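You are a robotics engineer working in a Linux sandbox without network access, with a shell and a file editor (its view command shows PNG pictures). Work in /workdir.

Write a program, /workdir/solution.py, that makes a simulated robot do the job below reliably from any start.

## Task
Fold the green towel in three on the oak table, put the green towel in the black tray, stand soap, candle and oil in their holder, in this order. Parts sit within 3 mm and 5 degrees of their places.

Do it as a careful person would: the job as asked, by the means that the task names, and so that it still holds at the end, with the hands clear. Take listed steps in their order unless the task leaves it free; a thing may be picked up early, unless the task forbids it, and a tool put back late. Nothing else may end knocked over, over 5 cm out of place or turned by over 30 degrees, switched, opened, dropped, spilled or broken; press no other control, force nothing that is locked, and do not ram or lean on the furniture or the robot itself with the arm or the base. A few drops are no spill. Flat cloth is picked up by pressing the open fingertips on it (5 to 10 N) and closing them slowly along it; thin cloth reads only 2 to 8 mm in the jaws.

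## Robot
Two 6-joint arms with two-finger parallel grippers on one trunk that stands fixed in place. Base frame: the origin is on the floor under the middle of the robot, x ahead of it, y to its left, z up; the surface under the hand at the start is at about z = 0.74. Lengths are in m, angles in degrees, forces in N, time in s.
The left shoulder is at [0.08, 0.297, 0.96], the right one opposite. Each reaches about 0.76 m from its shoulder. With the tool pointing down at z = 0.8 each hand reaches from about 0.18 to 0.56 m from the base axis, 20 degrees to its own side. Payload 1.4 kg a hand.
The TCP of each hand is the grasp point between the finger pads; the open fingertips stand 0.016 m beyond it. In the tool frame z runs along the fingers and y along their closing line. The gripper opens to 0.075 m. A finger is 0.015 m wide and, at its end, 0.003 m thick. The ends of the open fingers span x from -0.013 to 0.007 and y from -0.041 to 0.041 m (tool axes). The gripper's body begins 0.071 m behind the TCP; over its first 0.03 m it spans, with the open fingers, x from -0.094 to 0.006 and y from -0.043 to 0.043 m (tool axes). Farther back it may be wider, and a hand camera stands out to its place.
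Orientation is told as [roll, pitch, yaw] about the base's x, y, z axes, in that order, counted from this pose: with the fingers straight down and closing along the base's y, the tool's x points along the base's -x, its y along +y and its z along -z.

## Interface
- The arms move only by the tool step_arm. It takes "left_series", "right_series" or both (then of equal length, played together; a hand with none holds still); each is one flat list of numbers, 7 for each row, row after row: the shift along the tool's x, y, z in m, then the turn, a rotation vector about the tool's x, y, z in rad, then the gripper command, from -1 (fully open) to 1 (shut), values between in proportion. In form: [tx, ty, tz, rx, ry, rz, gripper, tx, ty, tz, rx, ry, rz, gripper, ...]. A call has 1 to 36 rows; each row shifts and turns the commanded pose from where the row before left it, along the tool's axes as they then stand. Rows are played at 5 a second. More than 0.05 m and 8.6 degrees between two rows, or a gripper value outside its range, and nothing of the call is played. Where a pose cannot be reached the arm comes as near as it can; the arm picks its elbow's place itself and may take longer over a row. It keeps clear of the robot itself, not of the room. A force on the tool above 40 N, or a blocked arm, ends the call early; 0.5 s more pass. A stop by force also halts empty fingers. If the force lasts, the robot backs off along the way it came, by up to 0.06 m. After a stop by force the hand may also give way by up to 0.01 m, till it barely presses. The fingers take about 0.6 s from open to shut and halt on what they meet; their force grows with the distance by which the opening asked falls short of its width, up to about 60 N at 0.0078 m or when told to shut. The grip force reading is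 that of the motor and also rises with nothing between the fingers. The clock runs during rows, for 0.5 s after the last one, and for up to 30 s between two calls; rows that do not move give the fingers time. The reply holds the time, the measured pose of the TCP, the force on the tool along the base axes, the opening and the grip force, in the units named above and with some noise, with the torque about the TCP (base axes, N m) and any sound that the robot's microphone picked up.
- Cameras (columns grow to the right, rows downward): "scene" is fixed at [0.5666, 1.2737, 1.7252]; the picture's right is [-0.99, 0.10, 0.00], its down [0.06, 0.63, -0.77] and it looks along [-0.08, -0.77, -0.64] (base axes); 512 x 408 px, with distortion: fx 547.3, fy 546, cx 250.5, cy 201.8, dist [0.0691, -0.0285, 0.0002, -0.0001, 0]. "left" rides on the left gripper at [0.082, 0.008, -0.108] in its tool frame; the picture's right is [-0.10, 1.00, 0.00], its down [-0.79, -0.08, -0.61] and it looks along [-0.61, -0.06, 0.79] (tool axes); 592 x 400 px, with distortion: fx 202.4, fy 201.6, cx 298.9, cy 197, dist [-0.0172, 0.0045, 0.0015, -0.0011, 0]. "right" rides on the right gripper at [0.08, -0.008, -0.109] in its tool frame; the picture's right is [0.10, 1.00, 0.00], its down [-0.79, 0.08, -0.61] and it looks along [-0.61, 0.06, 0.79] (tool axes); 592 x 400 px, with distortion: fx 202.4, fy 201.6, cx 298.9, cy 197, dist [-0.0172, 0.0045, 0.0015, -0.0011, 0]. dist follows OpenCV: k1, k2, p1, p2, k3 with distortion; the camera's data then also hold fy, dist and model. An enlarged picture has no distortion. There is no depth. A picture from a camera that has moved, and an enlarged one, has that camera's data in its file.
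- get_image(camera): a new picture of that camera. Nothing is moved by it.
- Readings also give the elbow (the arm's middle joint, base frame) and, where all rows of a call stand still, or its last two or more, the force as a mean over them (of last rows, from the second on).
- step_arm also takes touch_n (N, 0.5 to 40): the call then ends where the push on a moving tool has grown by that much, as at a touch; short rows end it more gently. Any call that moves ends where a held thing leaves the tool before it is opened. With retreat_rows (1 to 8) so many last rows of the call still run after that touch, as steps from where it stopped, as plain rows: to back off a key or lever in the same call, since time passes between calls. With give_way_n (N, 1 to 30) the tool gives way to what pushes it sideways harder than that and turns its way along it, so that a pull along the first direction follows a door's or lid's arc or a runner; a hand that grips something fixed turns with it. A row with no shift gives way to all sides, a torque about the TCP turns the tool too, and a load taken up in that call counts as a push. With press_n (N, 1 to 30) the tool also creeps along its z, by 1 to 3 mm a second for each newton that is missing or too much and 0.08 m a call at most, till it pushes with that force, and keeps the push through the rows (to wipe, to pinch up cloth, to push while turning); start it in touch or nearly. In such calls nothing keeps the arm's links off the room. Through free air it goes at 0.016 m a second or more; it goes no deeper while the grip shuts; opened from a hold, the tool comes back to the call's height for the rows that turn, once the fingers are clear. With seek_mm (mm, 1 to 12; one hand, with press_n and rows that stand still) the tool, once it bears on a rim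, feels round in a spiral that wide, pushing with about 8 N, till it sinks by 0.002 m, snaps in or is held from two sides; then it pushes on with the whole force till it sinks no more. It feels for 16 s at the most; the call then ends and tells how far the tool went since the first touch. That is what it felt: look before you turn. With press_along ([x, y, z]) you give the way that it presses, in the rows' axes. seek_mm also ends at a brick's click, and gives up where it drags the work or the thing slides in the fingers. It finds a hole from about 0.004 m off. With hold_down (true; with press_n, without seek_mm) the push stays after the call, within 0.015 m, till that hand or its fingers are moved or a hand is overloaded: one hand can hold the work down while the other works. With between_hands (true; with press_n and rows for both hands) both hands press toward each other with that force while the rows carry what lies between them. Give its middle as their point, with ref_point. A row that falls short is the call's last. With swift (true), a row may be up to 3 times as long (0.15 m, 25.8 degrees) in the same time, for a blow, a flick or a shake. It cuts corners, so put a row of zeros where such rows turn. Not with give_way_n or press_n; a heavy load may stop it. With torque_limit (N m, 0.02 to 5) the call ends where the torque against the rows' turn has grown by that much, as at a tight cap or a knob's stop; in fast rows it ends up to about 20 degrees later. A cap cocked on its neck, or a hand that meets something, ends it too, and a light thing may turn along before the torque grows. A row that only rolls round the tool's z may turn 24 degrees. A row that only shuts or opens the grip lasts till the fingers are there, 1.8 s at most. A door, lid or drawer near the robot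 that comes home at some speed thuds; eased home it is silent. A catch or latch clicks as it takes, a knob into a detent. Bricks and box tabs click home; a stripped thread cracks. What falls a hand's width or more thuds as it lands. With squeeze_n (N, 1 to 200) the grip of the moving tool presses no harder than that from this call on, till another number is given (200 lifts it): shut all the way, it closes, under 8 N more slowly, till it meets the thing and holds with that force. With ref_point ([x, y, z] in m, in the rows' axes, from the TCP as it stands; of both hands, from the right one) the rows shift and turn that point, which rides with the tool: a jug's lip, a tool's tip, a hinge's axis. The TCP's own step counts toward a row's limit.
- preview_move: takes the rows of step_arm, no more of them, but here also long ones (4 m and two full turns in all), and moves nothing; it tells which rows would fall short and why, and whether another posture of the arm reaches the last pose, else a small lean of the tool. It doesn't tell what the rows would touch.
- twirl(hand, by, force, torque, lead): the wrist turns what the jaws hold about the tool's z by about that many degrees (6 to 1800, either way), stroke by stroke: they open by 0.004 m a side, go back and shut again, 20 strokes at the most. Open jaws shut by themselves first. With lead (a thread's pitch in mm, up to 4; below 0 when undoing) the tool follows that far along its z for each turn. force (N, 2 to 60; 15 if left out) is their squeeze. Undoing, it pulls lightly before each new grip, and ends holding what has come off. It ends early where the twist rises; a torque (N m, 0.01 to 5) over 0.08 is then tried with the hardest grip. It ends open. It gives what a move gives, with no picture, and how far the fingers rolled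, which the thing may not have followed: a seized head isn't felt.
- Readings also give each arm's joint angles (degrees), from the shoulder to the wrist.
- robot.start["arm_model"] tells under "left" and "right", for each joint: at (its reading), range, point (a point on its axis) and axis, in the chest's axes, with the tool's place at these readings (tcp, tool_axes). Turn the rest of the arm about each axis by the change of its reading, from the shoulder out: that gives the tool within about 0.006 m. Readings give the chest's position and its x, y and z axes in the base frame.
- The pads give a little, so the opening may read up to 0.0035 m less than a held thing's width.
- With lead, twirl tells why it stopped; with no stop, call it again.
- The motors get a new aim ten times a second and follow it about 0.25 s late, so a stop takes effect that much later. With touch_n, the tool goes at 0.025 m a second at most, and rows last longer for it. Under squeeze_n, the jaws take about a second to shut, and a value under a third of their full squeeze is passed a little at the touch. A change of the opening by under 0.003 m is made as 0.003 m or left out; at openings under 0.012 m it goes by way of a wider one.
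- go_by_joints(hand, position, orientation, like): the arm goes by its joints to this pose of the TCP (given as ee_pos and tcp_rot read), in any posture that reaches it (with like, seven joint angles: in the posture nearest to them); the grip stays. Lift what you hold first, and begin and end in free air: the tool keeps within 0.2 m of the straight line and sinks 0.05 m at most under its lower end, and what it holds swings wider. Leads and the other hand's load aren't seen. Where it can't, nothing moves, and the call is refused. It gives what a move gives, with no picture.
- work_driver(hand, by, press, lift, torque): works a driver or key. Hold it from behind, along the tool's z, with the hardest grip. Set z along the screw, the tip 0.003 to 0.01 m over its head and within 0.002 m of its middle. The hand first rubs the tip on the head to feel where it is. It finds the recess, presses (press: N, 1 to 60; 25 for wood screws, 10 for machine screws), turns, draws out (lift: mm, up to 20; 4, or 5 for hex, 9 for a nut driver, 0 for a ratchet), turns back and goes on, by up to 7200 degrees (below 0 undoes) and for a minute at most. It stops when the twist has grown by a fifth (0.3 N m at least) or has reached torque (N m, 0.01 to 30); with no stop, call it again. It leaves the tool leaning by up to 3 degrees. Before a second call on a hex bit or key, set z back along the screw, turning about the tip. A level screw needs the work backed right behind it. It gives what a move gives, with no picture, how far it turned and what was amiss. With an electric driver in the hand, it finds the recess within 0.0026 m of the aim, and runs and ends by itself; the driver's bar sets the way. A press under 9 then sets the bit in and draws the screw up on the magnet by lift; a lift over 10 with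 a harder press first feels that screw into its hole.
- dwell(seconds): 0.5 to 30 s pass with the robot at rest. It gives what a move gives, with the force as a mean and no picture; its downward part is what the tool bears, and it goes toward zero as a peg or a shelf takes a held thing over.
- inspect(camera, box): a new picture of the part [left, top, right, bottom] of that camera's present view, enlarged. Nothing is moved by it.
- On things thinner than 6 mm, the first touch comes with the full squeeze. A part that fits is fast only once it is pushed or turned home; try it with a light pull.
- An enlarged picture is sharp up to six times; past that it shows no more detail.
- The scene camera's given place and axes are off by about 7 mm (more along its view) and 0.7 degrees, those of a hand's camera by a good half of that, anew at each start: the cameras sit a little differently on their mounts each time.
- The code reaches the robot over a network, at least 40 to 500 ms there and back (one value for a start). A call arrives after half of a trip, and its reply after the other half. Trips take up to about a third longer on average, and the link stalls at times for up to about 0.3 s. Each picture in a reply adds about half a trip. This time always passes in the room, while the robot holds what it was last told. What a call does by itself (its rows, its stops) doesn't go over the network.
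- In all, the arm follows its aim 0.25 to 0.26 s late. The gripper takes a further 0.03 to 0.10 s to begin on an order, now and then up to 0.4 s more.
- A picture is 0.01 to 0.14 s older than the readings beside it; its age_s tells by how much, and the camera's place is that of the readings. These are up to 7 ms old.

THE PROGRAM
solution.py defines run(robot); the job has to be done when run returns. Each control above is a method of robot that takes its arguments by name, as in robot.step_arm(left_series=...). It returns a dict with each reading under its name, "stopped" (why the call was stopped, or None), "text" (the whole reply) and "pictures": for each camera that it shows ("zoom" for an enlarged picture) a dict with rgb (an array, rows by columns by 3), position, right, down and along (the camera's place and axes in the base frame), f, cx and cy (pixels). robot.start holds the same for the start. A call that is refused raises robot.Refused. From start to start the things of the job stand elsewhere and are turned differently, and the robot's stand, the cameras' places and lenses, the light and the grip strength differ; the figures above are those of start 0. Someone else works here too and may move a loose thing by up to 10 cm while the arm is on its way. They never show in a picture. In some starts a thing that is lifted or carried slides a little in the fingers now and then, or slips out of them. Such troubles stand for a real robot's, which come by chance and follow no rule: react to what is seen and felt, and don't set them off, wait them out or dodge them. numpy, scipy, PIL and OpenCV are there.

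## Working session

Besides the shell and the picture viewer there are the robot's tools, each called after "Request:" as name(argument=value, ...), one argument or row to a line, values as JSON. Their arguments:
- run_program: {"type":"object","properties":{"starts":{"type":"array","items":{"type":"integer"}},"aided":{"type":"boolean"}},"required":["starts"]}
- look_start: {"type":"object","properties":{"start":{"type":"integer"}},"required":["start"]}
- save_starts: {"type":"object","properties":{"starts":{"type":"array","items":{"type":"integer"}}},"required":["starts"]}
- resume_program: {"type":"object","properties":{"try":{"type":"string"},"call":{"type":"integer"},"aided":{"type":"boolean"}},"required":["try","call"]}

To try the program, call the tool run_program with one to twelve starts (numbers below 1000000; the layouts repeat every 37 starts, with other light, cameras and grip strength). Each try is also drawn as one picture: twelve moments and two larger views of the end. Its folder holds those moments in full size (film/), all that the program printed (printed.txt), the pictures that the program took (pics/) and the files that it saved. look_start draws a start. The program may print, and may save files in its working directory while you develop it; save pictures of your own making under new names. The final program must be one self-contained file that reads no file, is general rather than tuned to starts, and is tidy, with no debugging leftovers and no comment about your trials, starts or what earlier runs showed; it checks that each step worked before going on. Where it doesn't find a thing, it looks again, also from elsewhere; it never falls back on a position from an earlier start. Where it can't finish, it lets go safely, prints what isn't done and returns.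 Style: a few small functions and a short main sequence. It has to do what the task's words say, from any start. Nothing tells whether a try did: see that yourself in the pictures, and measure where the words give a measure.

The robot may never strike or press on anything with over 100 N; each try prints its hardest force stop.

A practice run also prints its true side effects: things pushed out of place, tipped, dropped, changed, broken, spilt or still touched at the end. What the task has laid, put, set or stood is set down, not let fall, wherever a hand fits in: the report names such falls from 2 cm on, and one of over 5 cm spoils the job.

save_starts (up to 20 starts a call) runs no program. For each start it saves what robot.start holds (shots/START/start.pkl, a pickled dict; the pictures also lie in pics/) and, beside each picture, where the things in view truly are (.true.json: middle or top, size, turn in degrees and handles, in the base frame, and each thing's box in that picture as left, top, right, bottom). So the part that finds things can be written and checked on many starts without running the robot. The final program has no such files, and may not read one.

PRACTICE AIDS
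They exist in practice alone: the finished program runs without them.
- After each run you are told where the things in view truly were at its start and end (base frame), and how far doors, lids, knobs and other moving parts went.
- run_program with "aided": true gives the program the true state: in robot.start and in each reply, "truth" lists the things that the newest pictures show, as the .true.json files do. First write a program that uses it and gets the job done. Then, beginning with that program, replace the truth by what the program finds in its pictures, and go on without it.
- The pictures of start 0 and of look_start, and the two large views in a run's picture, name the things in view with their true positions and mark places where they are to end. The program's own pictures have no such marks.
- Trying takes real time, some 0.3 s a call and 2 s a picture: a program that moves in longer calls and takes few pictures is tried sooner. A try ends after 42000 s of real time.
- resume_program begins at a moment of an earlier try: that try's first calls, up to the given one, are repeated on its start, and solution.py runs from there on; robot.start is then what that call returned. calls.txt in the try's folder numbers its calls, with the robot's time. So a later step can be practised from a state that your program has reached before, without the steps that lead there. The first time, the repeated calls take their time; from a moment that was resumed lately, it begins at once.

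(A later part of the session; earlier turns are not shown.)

```bash
cd /workdir; cat dev/p5_towel.py
```

```text
# ---------------------------------------------------------------- seeing cloth

WIDTH, PANEL = 0.296, 0.165
GRAIN = 0.002
Tip = namedtuple("Tip", "point inward bluntness bulk")


def disc(radius):
    line = np.arange(-int(radius), int(radius) + 1)
    return (np.hypot(*np.meshgrid(line, line)) <= radius).astype(np.uint8)


def edge_frame(left, right):
    """The upright pose midway between two points whose y points to the left one."""
    return upright((left + right) / 2, azimuth(left - right) - np.pi / 2)


class Plan:
    """The towel seen from above: the part of the table that some view shows covered by it, and none shows bare."""

    def __init__(self, cell, views, middle, half, height=0.004):
        self.views = views #D
        self.grid = plan_grid(pose(at(middle, TABLE + height)), half, GRAIN)
        green, cream, self.wood, black = np.zeros((4, *self.grid.shape[:2]), bool)
        for view in views:
            pixels = view.pixels(self.grid)
            shown = view.shows(pixels, 1)
            items = [view.cover(cell.things[name].points, 0.004 * view.scale(cell.things[name].middle)) for name in ITEMS]
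            clear = shown & (sample(hidden_by_robot(cell, view) | np.any(items, 0), pixels) < 0.5)
            for seen, colour, where in ((green, "towel", shown), (cream, "hem", clear), (self.wood, "bare", clear), (black, "black", clear)):
                seen |= where & (sample(view.mask(colour) & ((colour == "towel") | ~view.mask("towel")), pixels) > 0.5)
        bare = self.wood | black & (outside(cell.tray.T, TRAY_SIZE, self.grid) < 0.01)
        self.unseen = ~(green | cream | bare)
        green &= outside(cell.table.T, TABLE_SIZE, self.grid) < 0.005
        cream &= (outside(cell.holder.T, HOLDER_SIZE, self.grid) > 0.005) & (cv2.dilate(green.astype(np.uint8), disc(11)) > 0)
        cloth = cv2.morphologyEx(((green | cream) & ~bare).astype(np.uint8), cv2.MORPH_CLOSE, disc(2))
        loops = cv2.findContours(cv2.morphologyEx(cloth, cv2.MORPH_OPEN, disc(1)), cv2.RETR_EXTERNAL, cv2.CHAIN_APPROX_NONE)[0]
        self.loop = max(loops, key=cv2.contourArea)[:, 0] if loops else np.zeros((1, 2), np.int32)
        self.mask = cv2.fillPoly(0 * cloth, [self.loop], 1) > 0
        self.green, self.cream = green & self.mask, cream & self.mask
        self.area = self.mask.sum() * GRAIN ** 2
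        self.outline = self.grid[tuple(self.loop.T[::-1])]

    def cell_of(self, point):
        return (np.asarray(point) - self.grid[0, 0])[..., :2] / GRAIN

    def along_outline(self, image, kernel):
        return cv2.filter2D(image.astype(np.float32), -1, kernel)[tuple(self.loop.T[::-1])]

    @cached_property
    def rim(self):
        """Points all round the outline, save where it is hollow, the sharpest first."""
        small, large = (disc(radius / GRAIN) / disc(radius / GRAIN).sum() for radius in (0.03, 0.08))
        offsets = np.meshgrid(*[np.arange(len(small)) - len(small) // 2] * 2)
        share, dx, dy = (self.along_outline(self.mask | self.unseen, small * weight) for weight in (1, *offsets))
        bulk, tips = self.along_outline(self.mask, large), []
        for i in np.argsort(share):
            if share[i] < 0.55 and all(norm(self.outline[i] - tip.point) > 0.04 for tip in tips):
                tips.append(Tip(self.outline[i], unit([dx[i], dy[i], 0]), float(share[i]), float(bulk[i])))
        return tips

    @property
    def tips(self):
        return [tip for tip in self.rim if tip.bluntness < 0.42]

    def corner_near(self, point, inward, within):
        """The tip that best fits a place and a direction into the cloth; None if there is none."""
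        tips = [tip for tip in self.tips if norm((tip.point - point)[:2]) < within and tip.inward @ unit(inward) > 0.4]
        return min(tips, key=lambda tip: norm((tip.point - point)[:2]) / within + 4 * tip.bluntness, default=None)

    def edge_near(self, place):
        """The pose (x into the cloth) and length of the longest straight piece of outline about where a pose is."""
        knots = cv2.approxPolyDP(self.loop, 1.5, True)[:, 0]
        knots = [int(np.argmin(np.abs(self.loop - knot).sum(1))) for knot in knots]
        choices = [(0.0, place, 0.0)]
        for i, j in permutations(knots, 2):
            piece = np.roll(self.outline, -i, 0)[:(j - i) % len(self.outline) + 1][::-1]
            length, half = norm(piece[0] - piece[-1]), len(piece) // 2
            if 0.05 < length < WIDTH + 0.03:
                frame = edge_frame(piece[:half].mean(0), piece[half:].mean(0))
                bend = np.ptp(piece @ frame[:3, 0])
                if frame[:3, 0] @ place[:3, 0] > 0.85 and bend < 0.025:
                    choices.append((length - 2 * bend - max(norm((frame - place)[:2, 3]) - 0.06, 0), frame, length))
        return max(choices, key=lambda entry: entry[0])[1:]

    def stripe_near(self, place):
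        """The pose of the towel's middle stripe, if it lies straight along the y of a pose and near it; else None."""
        points = apply(inverse(place), self.grid[self.cream])
        points = points[(np.abs(points[:, :2]) < [0.09, 0.12]).all(1)]
        line = [0, np.median(points[:, 0]) if len(points) else 0]
        for within in (0.035, 0.02, 0.012):
            u, v = points[np.abs(points[:, 0] - np.polyval(line, points[:, 1])) < within, :2].T
            if len(u) < 100 or np.ptp(v) < 0.16:
                return None
            line = np.polyfit(v, u, 1)
        return place @ upright([line[1], 0, 0.004], -np.arctan(line[0]))

    def chord(self, point, way):
        """The ends of the stretch of cloth along a line through a point, first the one that lies along way."""
        line = point + np.outer(np.arange(0.25, -0.25, -GRAIN), way)
        cloth, unseen = (sample(image, self.cell_of(line)) > 0.499 for image in (self.mask, self.unseen))
        labels = ndimage.label(cloth | unseen)[0]
        own = cloth & (labels == labels[len(line) // 2])
        return line[own][[0, -1]] if own.any() else np.array([point, point])

    @cached_property
    def box(self):
        """Pose and size of the smallest rectangle round the towel's green, its long side along x."""
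        points = self.grid[self.green] if self.green.any() else self.outline
        middle, size, angle = cv2.minAreaRect(points[:, :2].astype(np.float32))
        return upright(at(middle, TABLE), rad(angle + 90 * (size[0] < size[1]))), np.array([max(size), min(size)])


def plan_round(cell, middle, hand_views, height=0.004):
    overview = cell.scene.zoom(cell.scene.look(), at(middle, TABLE) + ring(0.3, 0))
    return Plan(cell, [overview] + hand_views, middle, 0.3, height)


def find_towel(cell):
    """Search the table for the towel, and look at it from two sides."""
    park(*cell.arms)
    for view, _ in chain([(cell.scene.look(),) * 2], hand_views(cell, cell.table.middle)):
        plan = Plan(cell, [view], cell.table.T[:3, 3], 0.7)
        if plan.area > 0.005:
            middle = plan.box[0][:3, 3]
            park(*cell.arms)
            return plan_round(cell, middle, [look_down(cell.right if middle[1] < 0.2 else cell.left, middle)])
    raise Failed("the towel is not to be seen")


def stand_by(cell, arms, ahead=0.06):
    """Take hands to their sides of the lane, from where they look down on it."""
    yaw, goals = azimuth(cell.lane[:3, 0]), {}
    for arm in arms:
        point = apply(cell.lane, [ahead, 0.17 * arm.side, 0.16])
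        twist = np.clip(yaw - arm.side * np.pi / 2 - arm.bearing(point), -1.8, 1.8)
        goals[arm] = arm.leaning(point, arm.bearing(point) + twist)
    travel(goals, rest=1)


def look_over(cell, ahead):
    """Look at the lane from both sides, so far along it."""
    stand_by(cell, cell.arms, min(max(ahead, 0.02), 0.16))
    return plan_round(cell, apply(cell.lane, [ahead, 0, 0]), [arm.look() for arm in cell.arms])


# ---------------------------------------------------------------- handling cloth

def yaw_of(T):
    """How far a tool is turned about its own axis, counted as if it pointed straight down."""
    axis = np.cross(T[:3, 2], -UP)
    return azimuth(-turn(unit(axis) * np.arccos(np.clip(-T[2, 2], -1, 1))) @ T[:3, 0])


def tipped_apart(poses):
    """The poses of both hands, tipped away from each other about their fingertips till the arms are clear."""
    def tipped(arm, T, rotation):
        U = pose(apply(T, TIP * UP), turn(arm.side * rotation) @ T[:3, :3]) @ pose(-TIP * UP)
        return U if arm.reaches(U, 3) else T

    best = poses
    for angle, axis in product(rad(range(0, 45, 3)), rad((180, 135, 90))):
        best = max(best, {arm: tipped(arm, T, angle * heading(axis)) for arm, T in poses.items()}, key=gap_between)
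        if gap_between(best) > 2 * ELBOW_ROOM:
            break
    return best


def stations_along(arm, route, yaw):
    """Poses that lead the fingertips through some points while the hand turns to a yaw and leans as it must."""
    route = [arm.tip] + list(route)
    points = np.vstack([np.linspace(a, b, 7)[1:] for a, b in zip(route, route[1:])])
    start = wrap(yaw_of(arm.T) - arm.bearing(arm.tip))
    end = start if yaw is None else wrap(yaw - arm.bearing(points[-1]))
    twists = np.clip(np.interp(np.arange(len(points)), [-1, min(11, len(points) - 1)], [start, end]), -1.85, 1.85)
    poses = [arm.leaning(point, arm.bearing(point) + twist) for point, twist in zip(points, twists)]
    if any(T is None for T in poses):
        raise Failed(f"the {arm.name} hand cannot reach along its way")
    return poses


def carry(routes, yaws=None, step=0.035, rest=0):
    """Lead the fingertips of one hand, or of both in step, through lists of points."""
    paths = {arm: stations_along(arm, route, (yaws or {}).get(arm)) for arm, route in routes.items()}
    if len(paths) == 2:
        pairs = [tipped_apart(dict(zip(paths, poses))) for poses in zip(*paths.values())]
        paths = {arm: [pair[arm] for pair in pairs] for arm in paths}
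    move(paths, step=step, rest=rest)


def near_rim(cell, point):
    """Whether a pinch at a point might catch the rim of the tray or the holder under the cloth."""
    return any(abs(outside(thing.T, thing.size, point)) < 0.032 for thing in (cell.tray, cell.holder))


def pinch_pose(cell, arm, point, yaw, leeway, like=None):
    """A pose with both fingertips level on a point, turned about as asked or like another pose; None if there is none."""
    if near_rim(cell, point):
        return None
    obstacles, choices = cell.obstacles(), []
    for twist, flip, tilt in product(range(-leeway, leeway + 1, 15), (0, np.pi), range(-32, 41, 4)):
        T = pose(point, tool(yaw + flip + rad(twist), rad(tilt))) @ pose([0.003 - np.clip(tilt, -8, 8) / 1200, 0, -TIP])
        effort = 2 * abs(joints_for(arm.shoulder, T)[0][5]) if like is None else 40 * norm(turn_between(T, like))
        choices.append((abs(tilt) + abs(twist) / 2 + effort, T))
    return next((T for _, T in sorted(choices, key=lambda entry: entry[0]) if arm.allows(T, 6)
                 and arm.allows(shifted(T, 0.04 * UP), 3) and clearance(T, 0.056, obstacles) > 0.008), None)


def holds_cloth(arm):
    return arm.opening == 0 and arm.width > 0.0006


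def pinch(poses, opening, force=7):
    """Press the open fingertips on the cloth and close them slowly along it; returns whether cloth comes up."""
    for arm in poses:
        arm.opening = opening
    move({arm: [shifted(T, 0.025 * UP), shifted(T, 0.007 * UP)] for arm, T in poses.items()}, step=0.015, rest=1)
    if press(poses, force, [opening] * 5 + list(np.linspace(opening, 0, 10)[1:]) + [0, 0]):
        press(poses, force, [*np.arange(min(arm.width for arm in poses), 0, -0.005), 0, 0])
    play({arm: [(shifted(arm.read, rise * UP), 0) for rise in (0, 0.008, 0.016, 0.02, 0.02)] for arm in poses})
    return all(arm.width > 0.0017 for arm in poses)


def let_go(*arms, opening=0.055):
    set_jaws(arms, opening, 7)
    move({arm: [T, arm.eased(arm.raised(T, CLEAR))] for arm in arms for T in [shifted(arm.T, 0.02 * UP)]})


def tip_pose(cell, arm, tip, twist, leeway, inset=0.036, like=None):
    point = tip.point + inset * (1 + 0.27 * abs(twist)) * heading(azimuth(tip.inward) - twist / 5)
    return pinch_pose(cell, arm, point, azimuth(tip.inward) + twist, leeway, like)


def pinch_tip(cell, arm, tip, twist, leeway, within=0.04):
    """Look closely at a tip of the towel, and pinch up a ridge turned by about twist from its middle line; returns by how much."""
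    def aim(inset, like):
        poses = (tip_pose(cell, arm, tip, twist, leeway + more, inset, like) for more in (0, 15, 30, 45))
        return next((T for T in poses if T is not None), like)

    T = aim(0.036, None)
    if T is None:
        raise Failed("a corner of the towel is out of reach")
    for attempt, (inset, opening) in enumerate(((0.034, 0.046), (0.039, 0.051), (0.045, 0.056))):
        arm.opening, above = opening, arm.raised(T, TABLE + 0.095)
        move({arm: [above] if attempt else way_to(arm, above)}, rest=1)
        plan = Plan(cell, [arm.look()], tip.point, within + 0.06)
        show_plan(cell, plan, 'close', [tip.point]) #D
        tip = plan.corner_near(tip.point, tip.inward, within) or tip
        T = aim(inset, T)
        if pinch({arm: T}, opening):
            log('P', arm.name[0], attempt, round(1000 * arm.width, 1), 't', round(np.degrees(np.arccos(-T[2, 2]))), 'w', round(np.degrees(wrap(yaw_of(T) - azimuth(tip.inward), np.pi))), grips(cell)) #D
            return yaw_of(T) - azimuth(tip.inward)
        set_jaws([arm], opening)
        within += 0.025
    raise Failed("the towel cannot be pinched")


def stretch(cell, most):
    """Draw the hands apart till the cloth holds them back, then ease the pull; returns the span between them."""
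    def part(by):
        move({arm: [shifted(arm.T, arm.side * by / 2 * way)] for arm in cell.arms}, rest=1)
        return norm(cell.left.tip - cell.right.tip)

    way, span, lag = unit(cell.left.tip - cell.right.tip), norm(cell.left.tip - cell.right.tip), 0
    while lag < 0.028 and span < most:
        before, span = span, part(0.02)
        lag += before + 0.02 - span
    part(-max(lag, 0.001))
    log('S', round(1000 * span), grips(cell)) #D
    if not all(holds_cloth(arm) for arm in cell.arms):
        raise Failed("the towel slipped out of the fingers")
    return span


# ---------------------------------------------------------------- opening the towel

DRAW_OUT = [[0.3, 0, 0.2], [0.43, 0, 0.22]]
ACROSS = [[0.22, -0.1, 0.52], [0.21, -0.09, 0.46], [0.02, 0.1, 0.04]]
FLAPS = np.array([[-0.08, 0, 0.34], [-0.13, 0, 0.27], [-0.03, 0, 0.19], [0.07, 0, 0.09], [0.13, 0, 0.035]])
NEAR, FAR = -1, 1


def best_tip(cell, arm, tips, flaw):
    """The tip with the least flaw among those that a hand can pinch."""
    for tip in sorted(tips, key=flaw):
        if tip_pose(cell, arm, tip, 0, 90) is not None:
            return tip
    raise Failed("no corner of the towel is within reach")


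def slide(cell, start, goal):
    """Press two fingertips on the towel and push it across the table."""
    arm = nearest_arm(cell, start)
    near = arm.nearer(start, 0.64)
    path = [arm.leaning(at(point + near, TABLE + 0.04), arm.bearing(start)) for point in np.linspace(start, goal, 6)]
    if any(T is None for T in path):
        raise Failed("the towel is out of reach")
    park(arm.other)
    arm.opening = 0.05
    travel({arm: path[0]}, rest=1)
    press([arm], 5, [0.05] * 8)
    sunk = (arm.tip[2] - TABLE - 0.04) * UP
    log('SLIDE', arm.name, start[:2], goal[:2], round(arm.tip[2] - TABLE, 3)) #D
    play(rows_along({arm: [shifted(T, sunk) for T in path]}, 0.012, 1), press_n=5)
    move({arm: [arm.raised(arm.T, CLEAR)]})


def heap_place(cell, shape):
    """Where both hands reach the middle of a heap well, with its outline clear of the holder."""
    def cost(shift):
        return norm(shift) - 2 * min(outside(cell.holder.T, HOLDER_SIZE, place + shift + shape).min(), 0.075)

    place = apply(cell.lane, [0.06, np.clip(0.06 - cell.lane[1, 3], -0.04, 0.09), 0])
    place -= np.clip(norm((place - cell.left.shoulder)[:2]) - 0.46, 0, 0.09) * heading(cell.left.bearing(place))
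    return place + min(product((0, -0.01, -0.02), np.linspace(0, -0.08, 9), [0]), key=cost)


def put_down(cell):
    """Lay what still hangs from the hands down across the lane, and open both."""
    holders = [arm for arm in cell.arms if holds_cloth(arm)]
    try:
        if len(holders) == 2:
            let_go(cell.left)
        if holders and holders[-1].tip[2] > TABLE + 0.07:
            arm = holders[-1]
            set_jaws([arm.other], WIDEST)
            park(arm.other)
            carry({arm: [at(arm.tip, TABLE + 0.35), *(point + arm.nearer(point, 0.58) for point in apply(cell.lane, ACROSS))]})
    finally:
        set_jaws(cell.arms, WIDEST)


def take_from_tray(cell, points):
    arm = cell.right
    T = next((T for point in points[::10][:60] for T in [pinch_pose(cell, arm, point + 0.02 * UP, arm.bearing(point), 90)] if T is not None), None)
    if T is None:
        raise Failed("the towel is out of reach")
    travel({arm: arm.raised(T, CLEAR)})
    pinch({arm: T}, 0.055)
    move({arm: [arm.raised(arm.T, CLEAR)]})
    put_down(cell)


def fetch_heap(cell):
    """Bring the towel to where both hands reach it well; returns its plan."""
    plan = find_towel(cell)
    for _ in range(3):
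        points = plan.grid[::3, ::3][plan.mask[::3, ::3]]
        points = points[np.argsort(np.linalg.norm(points - points.mean(0), axis=1))]
        free, goal = points[outside(cell.tray.T, TRAY_SIZE, points) > 0.045], heap_place(cell, plan.outline - points[0])
        if len(free) < len(points) / 4:
            take_from_tray(cell, points)
        elif norm(points[0] - goal) > max(0.045, 1.3 * plan.area):
            slide(cell, free[0], goal)
        else:
            break
        plan = find_towel(cell)
    return plan


def draw_out(cell):
    """Draw the heap out by a tip at its far right, and pinch the far corner that trails behind; returns the hands' twists to the cloth."""
    (left, right), plan = cell.arms, fetch_heap(cell)
    tip = best_tip(cell, right, plan.tips, lambda tip: tip.bulk + 0.2 * tip.bluntness + tip.point @ [-1.2, 1.2, 0])
    end = at(plan.outline[np.argmax(np.linalg.norm(plan.outline - tip.point, axis=1) + 0.3 * plan.outline[:, 1])], TABLE)
    show_plan(cell, plan, 'heap', [tip.point]) #D
    twist = pinch_tip(cell, right, tip, 0, 90, 0.09)
    away = upright(end, np.clip(azimuth(tip.point - end), -rad(100), -rad(65)))
    carry({right: [right.tip + 0.06 * UP, *apply(away, DRAW_OUT)]}, {right: azimuth(-away[:3, 0]) + twist}, step=0.025)
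    plan = plan_round(cell, apply(away, [0.12, 0, 0]), [look_down(left, apply(away, [0.1, 0.04, 0]), 0.25)])
    tip = best_tip(cell, left, plan.tips, lambda tip: tip.point @ away[:3, :2] @ [1, -1.4] + 0.2 * tip.bluntness)
    show_plan(cell, plan, 'trail', [tip.point]); log('END', tip.point[:2].round(2), round(np.degrees(azimuth(tip.inward))), round(tip.bluntness, 2), corner_error(cell, tip.point)) #D
    return {left: pinch_tip(cell, left, tip, -rad(45), 15) - rad(45), right: twist}


def flap_place(cell, side):
    """Where the middle of the towel's left end comes to lie when it is laid across the lane, its held edge near or far."""
    aside, yaw = {FAR: (0.07, rad(14)), NEAR: (0.0, rad(3))}[side]
    end = upright(apply(cell.lane, [0.25, np.clip(aside - cell.lane[1, 3], aside - 0.14, 0.05), 0]), azimuth(cell.lane[:3, 0]) / 2 + yaw)
    end = shifted(end, cell.left.nearer(end[:3, 3], 0.64))
    end = shifted(end, -max(apply(inverse(cell.right.wall) @ end, [0, -0.42, 0])[0] + 0.1, 0) * cell.right.wall[:3, 0])
    return end @ pose([-0.13, 0, 0])


def lay_flap(cell, twists, side):
    """Stretch the towel between the hands and lay it across the lane; the left one keeps its corner. Returns their span."""
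    def both(points):
        return {cell.left: points, cell.right: points - span * place[:3, 1] + 0.03 * UP}

    place = flap_place(cell, side)
    way, span = apply(place, FLAPS * [side, 1, 1]), norm(cell.left.tip - cell.right.tip) - 0.01
    yaws = {arm: azimuth(-arm.side * place[:3, 1]) + twist for arm, twist in twists.items()}
    carry({arm: [arm.tip + 0.1 * UP, *route] for arm, route in both(way[:1]).items()}, yaws, rest=2)
    span = stretch(cell, 0.52) - 0.02
    corners(cell, 'diag', way[0] + [0.05, -0.2, -0.1], 0.36) #D
    carry(both(way), yaws, step=0.025)
    let_go(cell.right)
    return span


def take_free_edge(cell, side):
    """Take the towel anew by the left end of the edge that hung free, and by a point far from that; returns the hands' twists."""
    def left_flaw(tip):
        return tip.point @ place[:3, :2] @ [side, -0.6] + 0.6 * abs(tip.bluntness - 0.25) + 0.08 * (norm(tip.point - held) < 0.09)

    def right_flaw(tip):
        way = tip.point - first.point
        return 0.3 * (tip.bluntness + norm(way - 0.45 * heading(azimuth(first.inward) - side * rad(45)))) - min(norm(way), 0.5)

    (left, right), place, held = cell.arms, flap_place(cell, side), cell.left.tip
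    let_go(left)
    views = [look_down(arm, apply(place, [x * side, y, 0]), 0.25) for arm, x, y in ((right, -0.05, -0.38), (left, 0.12, 0), (left, -0.08, -0.05))]
    plan = plan_round(cell, apply(place, [0, -0.21, 0]), views)
    show_plan(cell, plan, 'long'); log('LONGEDGE', -side, round(plan.area, 3)) #D
    first = best_tip(cell, left, plan.tips, left_flaw)
    twist = pinch_tip(cell, left, first, side * rad(45), 15) + side * rad(45)
    pinch_tip(cell, right, best_tip(cell, right, plan.rim, right_flaw), 0, 90)
    return {left: twist, right: yaw_of(right.T) - azimuth(left.tip - right.tip)}


def flap_tip(cell, side):
    """The corner at the other end of the short edge that the left hand holds."""
    places = [flap_place(cell, side) @ upright([0.13 * side, 0, 0], swing * side) @ pose([-0.24 * side, -0.03, 0]) for swing in (0, rad(30))]
    views = []
    for shift in ([0, 0, 0], [-0.02 * side, 0.08, 0]):
        views.append(look_down(cell.right, apply(places[0], shift), 0.22))
        plan = plan_round(cell, apply(places[0], [0.1 * side, -0.1, 0]), views)
        tips = [plan.corner_near(T[:3, 3], T[:3, :2] @ [side, -0.6], within) for T, within in zip(places, (0.14, 0.1))]
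        tips = [tip for tip in tips if tip and norm(tip.point - cell.left.tip) > 0.17]
        show_plan(cell, plan, 'flaps', [tip.point for tip in tips][:1]) #D
        if cell.extra.pop('spoil', 0): break #D
        if tips:
            return tips[0]
        views.append(cell.left.look())
    raise Failed("no second corner of the towel lies open")


def pinch_flap(cell, side):
    (left, right), tip = cell.arms, flap_tip(cell, side)
    if tip_pose(cell, right, tip, side * rad(45), 15, 0.05) is None:
        carry({left: [left.tip + [-0.01 * side, 0.03, 0]]}, {left: yaw_of(left.T) - rad(45)})
        log('TURNED') #D
    pinch_tip(cell, right, tip, side * rad(45), 15)


def take_short_edge(cell):
    """Hang the crumpled towel from its long edges in turn till a short one lies open, and take that; returns how many turns it took."""
    twists = draw_out(cell)
    for turns, side in enumerate((FAR, NEAR) * 3):
        if lay_flap(cell, twists, side) > 0.33:
            try:
                pinch_flap(cell, side)
                return turns
            except Failed:
                log('AGAIN'); log('WHY', sys.exc_info()[1]) #D
                let_go(cell.right)
        twists = take_free_edge(cell, side)
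    raise Failed("the towel does not come open")
```

```bash
cd /workdir; cat dev/p7_fold.py dev/p9_main.py; cat dev/x24.py
```

```text
# ---------------------------------------------------------------- folding

PEG_OPENING, PEG_INSET, TRAY_LEAN = 0.046, 0.025, 52

# Ways of the fingertips, as pairs of distance along the lane or the tray, and height.
UP_OPEN = [(0.1, 0.32), (0.16, 0.5)]
HELD_END_OPEN = [(0.21, 0.465), (0.25, 0.41), (0.32, 0.33), (0.24, 0.22), (0.07, 0.06), (0.025, 0.03), (0.005, 0.018)]
FREE_END_OPEN = [(0.0, 0.5), (-0.01, 0.475), (0.05, 0.4), (0.26, 0.18), (0.27, 0.05)]
UP_DOUBLED = [(0.11, 0.12), (0.05, 0.25), (0.01, 0.36)]
FIRST_LAYER = [(0.01, 0.335), (0.09, 0.297), (0.14, 0.26), (0.23, 0.19)]
UPPER_LAYERS = [(0.2, 0.155), (0.15, 0.145), (0.095, 0.125), (0.05, 0.083), (0.027, 0.045), (0.022, 0.024)]
UP_FOLDED = [(0.03, 0.12), (0.1, 0.23), (0.13, 0.31)]
INTO_TRAY = [(0.18, 0.3), (0.18, 0.255), (0.11, 0.225), (0.02, 0.155), (-0.072, 0.075), (-0.107, 0.03)]


def lead(holds, base, way, step=0.025, rest=0, lean=0):
    """Carry what the hands hold along the x axis of a pose; they pitch about the held edge, to lean or as the reach asks."""
    def pitched(frame, pitch):
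        return {arm: frame @ pose(0, turn([0, -rad(pitch), 0])) @ hold for arm, hold in holds.items()}

    def station(frame, wanted):
        choices = (pitched(frame, pitch) for pitch in sorted(range(0, 100, 3), key=lambda pitch: abs(pitch - wanted)))
        return max(choices, key=lambda poses: min(8 if arm.reaches(T) else min(arm.slack(T), 7) for arm, T in poses.items()))

    now = np.mean([arm.T @ inverse(hold) for arm, hold in holds.items()], axis=0)
    frames = [upright(now[:3, 3], azimuth(now[:3, 1]) - np.pi / 2)] + [base @ pose([u, 0, h]) for u, h in way]
    frames = [blend(a, b, share) for a, b in zip(frames, frames[1:])
              for share in np.linspace(0, 1, 2 + int(norm((a - b)[:3, 3]) / 0.02))[1:]]
    stations = [station(frame, wanted) for frame, wanted in zip(frames, np.linspace(0, lean, len(frames)))]
    move({arm: [poses[arm] for poses in stations] for arm in holds}, step=step, rest=rest)
    if not all(holds_cloth(arm) for arm in holds):
        raise Failed("the towel slipped out of the fingers")


def peg_poses(cell, points, turned=()):
    """Poses that close both hands across the line between two points, leaning apart till the arms are clear."""
    frame, obstacles = edge_frame(*points), cell.obstacles()
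    for more in rad(range(0, 33, 4)):
        poses = {}
        for twist, (arm, point) in product((0, 10, -10, 20, -20, 30, -30, -40), zip(cell.arms, points)):
            inward = azimuth(frame[:3, 0]) - arm.side * rad(90 - twist)
            axes = tool(inward + np.pi * (arm in turned), min(side_lean(arm, frame) + more, rad(36)), inward)
            T = pose(point, axes) @ pose([-0.004, 0, -TIP])
            if arm not in poses and arm.reaches(T, 4 + 4 * (arm in turned)) and clearance(T, 0.056, obstacles) > 0.005:
                poses[arm] = T
        if len(poses) == 2 and gap_between(poses) > ELBOW_ROOM + 0.005:
            return poses
    raise Failed("the towel's edge is out of reach")


def holds_of(poses):
    """The poses of both hands in the frame of the line between their fingertips."""
    bar = edge_frame(*(apply(poses[arm], TIP * UP) for arm in sorted(poses, key=lambda arm: -arm.side)))
    return {arm: inverse(bar) @ T for arm, T in poses.items()}


def widened(holds, by):
    return {arm: shifted(hold, [0, arm.side * by / 2, 0]) for arm, hold in holds.items()}


def peg(cell, points):
    """Pinch up a ridge between two points with both hands; returns their holds, or None if one comes up empty."""
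    if any(near_rim(cell, point) for point in points):
        raise Failed("the towel's edge lies on a rim")
    poses = peg_poses(cell, points)
    for arm in cell.arms:
        arm.opening = PEG_OPENING
    move({arm: [arm.raised(poses[arm], CLEAR), shifted(poses[arm], 0.04 * UP)] for arm in cell.arms})
    if pinch(poses, PEG_OPENING):
        log('PEG', [round(1000 * a.width, 1) for a in cell.arms], round(norm(points[0] - points[1]), 3), 'tilt', [round(np.degrees(np.arccos(-T[2, 2]))) for T in poses.values()], grips(cell)) #D
        return widened(holds_of(poses), 0.006)
    let_go(*cell.arms)
    return None


def line_up(cell):
    """Bring two held corners side by side over the lane, drawn apart; returns the hands' holds."""
    def ends(ahead, height):
        return apply(cell.lane, [[ahead, span / 2, height], [ahead, -span / 2, height]])

    turned = [arm for arm in cell.arms if heading(yaw_of(arm.T)) @ (arm.other.tip - arm.tip) < 0]
    span = max(stretch(cell, 0.2), 0.16)
    carry({arm: [arm.tip + 0.07 * UP, end] for arm, end in zip(cell.arms, ends(0.1, 0.16))},
          {arm: azimuth(cell.lane[:3, 0]) + arm.side * rad(90 if arm in turned else -90) for arm in cell.arms}, step=0.03)
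    span = stretch(cell, WIDTH - 0.03) - 0.008
    return holds_of(peg_poses(cell, ends(*HELD_END_OPEN[-1]), turned))


def hang_and_lay(cell, way):
    holds = line_up(cell)
    lead(holds, cell.lane, UP_OPEN, 0.035, rest=4)
    corners(cell, 'hang', apply(cell.lane, [0.16, 0, 0.24]), 0.4); log('HANG', in_lane(cell)) #D
    lead(holds, cell.lane, way)
    let_go(*cell.arms)


def take_near_end(cell, least_area=0.0):
    """Take the towel by two corners at the near end of the lane; returns how wide it lay open between them, zero if not at all."""
    for ahead in (0.06, 0.14):
        plan = look_over(cell, ahead)
        tips = [plan.corner_near(apply(cell.lane, [0, arm.side * WIDTH / 2, 0]), cell.lane[:3, :2] @ [1, -arm.side], 0.19) for arm in cell.arms]
        span = norm(tips[0].point - tips[1].point) if all(tips) else 0
        show_plan(cell, plan, 'near', [tip.point for tip in tips if tip]) #D
        if plan.area < least_area:
            break
        with suppress(Failed):
            if 0.16 < span < WIDTH + 0.03 and peg(cell, [tip.point + 0.038 * tip.inward for tip in tips]):
                log('SWAP', round(plan.edge_near(edge_frame(tips[0].point, tips[1].point))[1], 3), round(span, 3), round(plan.area, 3)) #D
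                return np.clip(plan.edge_near(edge_frame(tips[0].point, tips[1].point))[1], 0.01, span)
    return 0


def spread_out(cell, failures):
    """Hang the towel from a short edge, after any hitch from its ends in turn, and lay it along the lane with its near half flat."""
    turns = 0 if failures % 3 and take_near_end(cell, 0.062) else take_short_edge(cell)
    for _ in range(3 if failures or turns else 0):
        hang_and_lay(cell, FREE_END_OPEN)
        width = take_near_end(cell)
        if not width:
            raise Failed("the towel's free end does not lie open")
        if width > WIDTH - 0.025:
            break
    hang_and_lay(cell, HELD_END_OPEN)


def peg_third(cell):
    """Pinch the towel at both sides, a third of its length from the near end; returns the hands' holds."""
    for _ in range(3):
        plan = look_over(cell, 0.12)
        stripe = plan.stripe_near(cell.lane @ pose([0.22, 0, 0]))
        show_plan(cell, plan, 'open') #D
        if stripe is None:
            raise Failed("the towel does not lie open")
        outer, inner = (plan.chord(apply(stripe, [-back, 0, 0]), stripe[:3, 1]) for back in (0.17, 0.099))
        log('STRIPE', (inverse(cell.lane) @ stripe)[:2, 3], round(np.degrees(azimuth(stripe[:3, 0]))), apply(inverse(stripe), np.r_[outer, inner])[:, 1], in_lane(cell)) #D
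        if abs(norm(inner[0] - inner[1]) - WIDTH) > 0.02 or np.abs((outer - inner) @ stripe[:3, 1]).max() > 0.025:
            raise Failed("the towel does not lie flat")
        holds = peg(cell, inner - np.outer([1, -1], stripe[:3, 1]) * PEG_INSET)
        if holds:
            return holds
    raise Failed("the towel cannot be pinched")


def lay_first_layer(cell, holds):
    """Hang the towel up doubled, and lay the lower half of its long part down; returns the pose of its end."""
    place = cell.lane @ pose([0.045, 0, 0])
    for skew in (0.1, 0.15, 0.2):
        lead(holds, cell.lane, UP_DOUBLED, 0.035, rest=5)
        corners(cell, 'hang2', apply(cell.lane, [0.05, 0, 0.2]), 0.3); log('HANG', in_lane(cell)) #D
        lead(holds, cell.lane, FIRST_LAYER, rest=1)
        plan = plan_round(cell, place[:3, 3], [arm.look() for arm in cell.arms])
        edge, length = plan.edge_near(place)
        show_plan(cell, plan, 'first', [edge[:3, 3]]); log('FIRST', round(length, 3), (inverse(cell.lane) @ edge)[:2, 3], in_lane(cell)) #D
        if abs(length - WIDTH) < 0.03 and norm(turn_between(edge, place)) < skew and norm((edge - place)[:3, 3]) < 0.06:
            return upright(at(edge[:3, 3], TABLE), azimuth(edge[:3, 0]))
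    lead(holds, cell.lane, FREE_END_OPEN[-1:])
    let_go(*cell.arms)
    raise Failed("the towel's end does not lie down flat")


def is_folded(plan, leeway=0.03):
    size = plan.box[1]
    return np.abs(size - [WIDTH + 0.005, PANEL + 0.003]).max() < leeway and plan.area > (1 - 5 * leeway) * size.prod()


def fold_towel(cell, failures):
    """Fold the towel in three, with one end inside and the other below; returns its pose."""
    spread_out(cell, failures)
    save_state(cell, 'open') #D
    holds = peg_third(cell)
    lead(holds, lay_first_layer(cell, holds), UPPER_LAYERS, 0.02, lean=30)
    let_go(*cell.arms, opening=0.04)
    plan = look_over(cell, 0.11)
    show_plan(cell, plan, 'pack'); corners(cell, 'packside', plan.box[0][:3, 3], 0.25); log('PACK', plan.box[1], round(plan.area / plan.box[1].prod(), 2), pack_truth(cell)) #D
    if not is_folded(plan):
        raise Failed("the towel does not lie folded in three")
    return plan.box[0]


def tray_frame(cell):
    """The tray's pose with x along it, away from the robot."""
    return cell.tray.T @ upright(0, np.pi * (cell.tray.T[0, 0] < 0))


def pushing_pose(arm, touch, least):
    """A pose with the fingertips level along the y axis of another, leaning outward by at least some degrees; None out of reach."""
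    yaw = arm.bearing(touch[:3, 3]) + wrap(azimuth(touch[:3, 0]) - arm.bearing(touch[:3, 3]), np.pi)
    poses = (pose(at(touch[:3, 3], TABLE + 0.011 + 0.003 * np.sin(tilt)), tool(yaw, tilt)) @ pose(-TIP * UP)
             for tilt in rad(range(least, 48, 2)))
    return next(filter(arm.reaches, poses), None)


def shove(cell, thing, goal, inside=False):
    """Slide a flat thing to a pose in short strokes of the open fingertips, set against its side or inside its rim."""
    arm, sign = nearest_arm(cell, thing.middle), 1 if inside else -1
    way = upright(thing.middle, azimuth((goal - thing.T)[:3, 3]))
    rails = (apply(way, [[sign * u, side * WIDEST / 2, 0] for u in np.arange(0, 0.25, 0.002)]) for side in (1, -1))
    touch = edge_frame(*(rail[np.argmax(outside(thing.T, thing.size, rail) > -0.006 * sign)] for rail in rails))
    ends = shifted(touch, -0.022 * way[:3, 0]), goal @ inverse(thing.T) @ touch
    path = [pushing_pose(arm, blend(*ends, share), 40 * bool(thing.load)) for share in np.linspace(0, 1, 8)]
    path = [T for T in path if T is not None]
    if len(path) < 6 or min(clearance(T, WIDEST, cell.obstacles(thing, *thing.load)) for T in path) < 0.005:
        raise Failed(f"there is no room to push the {thing.name}")
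    arm.opening = WIDEST
    travel({arm: shifted(path[0], 0.03 * UP)})
    settle(arm, path[0], 0.002)
    handshot(arm, 'shove') #D
    for T in path[1:]:
        move({arm: [T]}, step=0.008, rest=1)
        log('STROKE', round(1000 * (arm.tip[2] - TABLE), 1), round(np.degrees(np.arccos(-arm.T[2, 2])) - np.degrees(np.arccos(-T[2, 2])), 1), (1000 * (arm.T - T)[:2, 3]).round(1)) #D
    handshot(arm, 'shove'); log('SHOVE', thing.name, (goal - thing.T)[:2, 3], [round(np.degrees(np.arccos(-T[2, 2]))) for T in path], round(np.degrees(yaw_of(path[0])))) #D
    back = shifted(arm.T, -0.012 * way[:3, 0])
    move({arm: [back, shifted(back, 0.04 * UP)]}, step=0.015)
    thing.T = goal


def draw_tray_out(cell):
    """Find the tray; where it stands too near for the hand to reach over it, slide it out along its length."""
    survey(cell, [cell.tray])
    reach = norm((cell.tray.middle - cell.right.shoulder)[:2])
    if reach < 0.27:
        cell.homes.setdefault(cell.tray, cell.tray.T)
        shove(cell, cell.tray, shifted(cell.tray.T, (0.31 - reach) * tray_frame(cell)[:3, 0]), inside=True)
        survey(cell, [cell.tray])
        log('DRAWN', true_error(cell, cell.tray), cell.tray.middle) #D


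def scoop_pose(cell, end):
    """The pose that gathers all layers at an end of the folded towel, with one finger on the table beside it."""
    spot = end @ pose([0.022, 0, 0.01])
    T = pinch_pose(cell, cell.right, spot[:3, 3], azimuth(spot[:3, 1]), 0)
    return None if T is None else spot @ pose(0, turn([0, -rad(7), 0])) @ inverse(spot) @ T


def lift_folded(cell, T):
    """Lift the folded towel by the end that suits the wrist; returns the hand's axes, seen from that end."""
    def effort(end):
        grip = scoop_pose(cell, end)
        return np.inf if grip is None else abs(wrap(yaw_of(grip) - azimuth(-end[:3, 0])) + ahead) + np.arccos(-grip[2, 2])

    arm = cell.right
    ahead = azimuth(tray_frame(cell)[:3, 0]) - arm.bearing(cell.tray.middle)
    end = min((T @ upright(0, half) @ pose([-WIDTH / 2, 0, 0]) for half in (0, np.pi)), key=effort)
    grip = scoop_pose(cell, end)
    if grip is None:
        raise Failed("the folded towel is out of reach")
    arm.opening = 0.07
    travel({arm: arm.raised(grip, TABLE + 0.095)}, rest=1)
    plan = Plan(cell, [arm.look()], end[:3, 3], 0.15)
    gap = (plan.chord(apply(end, [0.04, 0, 0]), end[:3, 0])[1] - end[:3, 3]) @ end[:3, 0]
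    show_plan(cell, plan, 'scoop', [end[:3, 3]]); log('GAP', round(gap, 3)) #D
    if abs(gap) > 0.02 or outside(T, (WIDTH, PANEL), plan.outline).max() > 0.045:
        raise Failed("the folded towel is not where it was")
    if not pinch({arm: shifted(grip, gap * end[:3, 0])}, 0.07, 9):
        raise Failed("the folded towel cannot be pinched")
    log('END', round(1000 * arm.width, 1), 'left' if end[1, 0] < 0 else 'right'); handshot(arm, 'end') #D
    carry({arm: [apply(end, [u, 0, h]) for u, h in UP_FOLDED]}, {arm: yaw_of(grip)}, step=0.02)
    return inverse(end @ upright(0, np.pi))[:3, :3] @ grip[:3, :3]


def over_tray(cell, u, h, axes):
    """A pose over the tray's middle line that leans along it with the held edge level, or the most like that within reach."""
    arm, tray = cell.right, tray_frame(cell)
    changes = sorted(product(range(-50, 51, 5), range(-50, 51, 5), range(0, 11)), key=lambda change: norm(np.multiply(change, [1, 2.5, 15])))
    for tilt, swing, short in changes:
        T = tray @ upright([u - short / 100, 0, h], rad(swing)) @ pose(0, turn([0, -rad(TRAY_LEAN + tilt), 0]) @ axes) @ pose(-TIP * UP)
        if arm.reaches(T, 5) and clearance(T, 0.04, cell.tray.skin) > 0.008 and lowest_point(T) > TABLE - 0.005:
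            log('OVER', u, h, TRAY_LEAN + tilt, swing, short) #D
            return T
    raise Failed("the tray is out of reach")


def tray_has_moved(cell):
    """Look whether the tray still stands where it stood; if not, find it anew."""
    before, view = cell.tray.T, cell.scene.look()
    close = cell.scene.zoom(view, surroundings(cell.tray, 0.12))
    close.hidden = hidden_by_robot(cell, close) | close.mask("towel")
    share = sharpen(cell.tray, close)
    log('TRAYFIT', round(share, 2), (cell.tray.T - before)[:2, 3]) #D
    if share < LEAST_MATCH["tray"] and spot(cell, cell.tray, close):
        share = sharpen(cell.tray, close)
    if share < LEAST_MATCH["tray"] or norm((cell.tray.T - before)[:3, 3]) < 0.012:
        cell.tray.T = before
    return cell.tray.T is not before


def lay_in_tray(cell, axes):
    """Let the hanging towel trail in over the tray's far rim, and set it down along the tray with its open side up."""
    arm = cell.right
    for _ in range(3):
        path = [over_tray(cell, u, h, axes) for u, h in INTO_TRAY]
        move({arm: [arm.raised(T, TABLE + 0.27) for T in arm.arc(path[0])[:-1]] + path[:1]}, step=0.025, rest=2)
        if not tray_has_moved(cell):
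            break
    corners(cell, 'over', arm.tip - 0.13 * UP, 0.3) #D
    move({arm: path[1:]}, step=0.02)
    let_go(arm, opening=0.045)


def lies_in_tray(cell):
    """Whether the towel is seen folded, with the tray all round it."""
    middle = cell.tray.middle
    plan = plan_round(cell, middle, [look_down(cell.right, middle - 0.06 * heading(cell.right.bearing(middle)))], 0.02)
    overhang = np.mean(outside(cell.tray.T, TRAY_SIZE, plan.grid[plan.mask]) > 0.005)
    show_plan(cell, plan, 'tray'); corners(cell, 'side', cell.tray.middle, 0.25); log('TRAY', plan.box[1], round(plan.area / plan.box[1].prod(), 2), round(overhang, 3), pack_truth(cell), in_tray(cell)) #D
    return is_folded(plan, 0.047) and overhang < 0.01


# ---------------------------------------------------------------- the job

def clear_lane(cell, failures):
    """Choose where to fold, and set the items that stand there aside."""
    if failures:
        find_items(cell, True)
    plan = find_towel(cell)
    cell.lane, cell.heap = choose_lane(cell), plan.grid[::6, ::6][plan.mask[::6, ::6]] + 0.04 * UP
    log('LANE', cell.lane[:2, 3], round(np.degrees(azimuth(cell.lane[:3, 0])))) #D
    for item in sorted(cell.items, key=lambda item: -item.middle[1]):
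        if intrusion(cell, cell.lane, item.middle) > 0:
            set_aside(cell, item, True)
    cell.heap = cell.heap[:0]
    save_state(cell, 'clear') #D


def do_towel(cell, failures):
    """Fold the towel, unless it still lies folded from the last try, and put it in the tray."""
    try:
        plan = find_towel(cell) if cell.folded else None
        cell.folded = cell.folded and is_folded(plan) and outside(cell.tray.T, TRAY_SIZE, plan.outline).min() > 0
        T = plan.box[0] if cell.folded else fold_towel(cell, failures)
        cell.folded = True
        cell.extra['pack'] = T; save_state(cell, 'pack') #D
        draw_tray_out(cell)
        lay_in_tray(cell, lift_folded(cell, T))
        if not lies_in_tray(cell):
            raise Failed("the towel does not lie folded in the tray")
    except Exception:
        log('TROUBLE', sys.exc_info()[1]); corners(cell, 'fail', [0.45, 0, 0.8], 0.5) #D
        put_down(cell)
        raise


def do_item(cell, failures):
    """Stand the next of the items in the holder."""
    find_items(cell, failures)
    if not cell.seated:
        draw_holder_near(cell)
    stand_in_holder(cell, cell.items[len(cell.seated)])


def put_back(cell, failures):
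    """Push the tray and the holder back to where they stood, if they have been slid far from there."""
    def is_away(thing):
        park(*cell.arms)
        if thing is cell.tray:
            tray_has_moved(cell)
        else:
            survey(cell, [thing])
        log('AWAY', thing.name, (thing.T - cell.homes[thing])[:2, 3], np.degrees(turn_between(thing.T, cell.homes[thing]))[2], true_error(cell, thing)) #D
        return norm((thing.T - cell.homes[thing])[:2, 3]) > 0.044 or norm(turn_between(thing.T, cell.homes[thing])) > rad(27)

    for thing in filter(is_away, cell.homes):
        shove(cell, thing, cell.homes[thing])
        if is_away(thing):
            raise Failed(f"the {thing.name} is not back in its place")


def persist(cell, step, tries):
    """Try a step till it works, opening the hands after each failure; returns whether it has worked."""
    for failures in range(tries):
        try:
            step(cell, failures)
            return True
        except Exception as trouble:
            print("Trouble:", trouble)
            log('FAILED', trouble, [x.name for x in traceback.extract_tb(trouble.__traceback__)][1:]) #D
            set_jaws(cell.arms, WIDEST, squeeze_n=200)
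            save_state(cell, 'fail') #D
    return False


def run(robot):
    cell = Cell(robot)
    steps = [(get_bearings, 3, "find the things"), (clear_lane, 10, "make room for the towel"),
             (do_towel, 12, "fold the towel in three and put it in the tray"),
             *((do_item, 12, f"stand the {name} in the holder") for name in ITEMS)]
    while steps and persist(cell, *steps[0][:2]):
        steps.pop(0)
    if not persist(cell, put_back, 3):
        print("Not done: put back what was slid aside")
    persist(cell, lambda cell, failures: park(*cell.arms), 2)
    for _, _, words in steps:
        print("Not done:", words)
def crumple(cell, rng):
    plan = find_towel(cell); pts = plan.grid[ndimage.binary_erosion(plan.mask, iterations=12)]
    for _ in range(50):
        p = pts[rng.integers(len(pts))]; arm = nearest_arm(cell, p); park(arm.other)
        T = pinch_pose(cell, arm, p + 0.01 * UP, rng.uniform(0, 3.14), 30)
        if T is not None: break
    travel({arm: arm.raised(T, CLEAR)}); pinch({arm: T}, 0.05)
    place = heap_place(cell, ring(0.1, 0)); d = rng.uniform(-0.06, 0.06, 2)
    carry({arm: [at(arm.tip, TABLE + 0.25), *(place + [[*(-d), 0.35], [*d, 0.05]])]}, {arm: arm.bearing(place) + rng.uniform(-1.5, 1.5)})
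    let_go(arm); log('CRUMPLE')
def experiment(robot):
    cell = quick_cell(robot); rng = np.random.default_rng(int(1e6 * cell.scene.first[0, 3]) + SEED)
    persist(cell, clear_lane, 4)
    def step(cell, again):
        try: fold_towel(cell, 1 + i % 2)
        except Failed:
            log('TROUBLE', sys.exc_info()[1]); corners(cell, 'fail', [0.45, 0, 0.8], 0.5); put_down(cell); raise
    for i in range(TRIES):
        log('TRY', i); cell.extra['spoil'] = i == 0
        if persist(cell, step, 1):
            log('GOOD')
            if i < TRIES - 1: persist(cell, lambda cell, again: crumple(cell, rng), 2)
    park(*cell.arms)
SEED = 0
TRIES = 3
```

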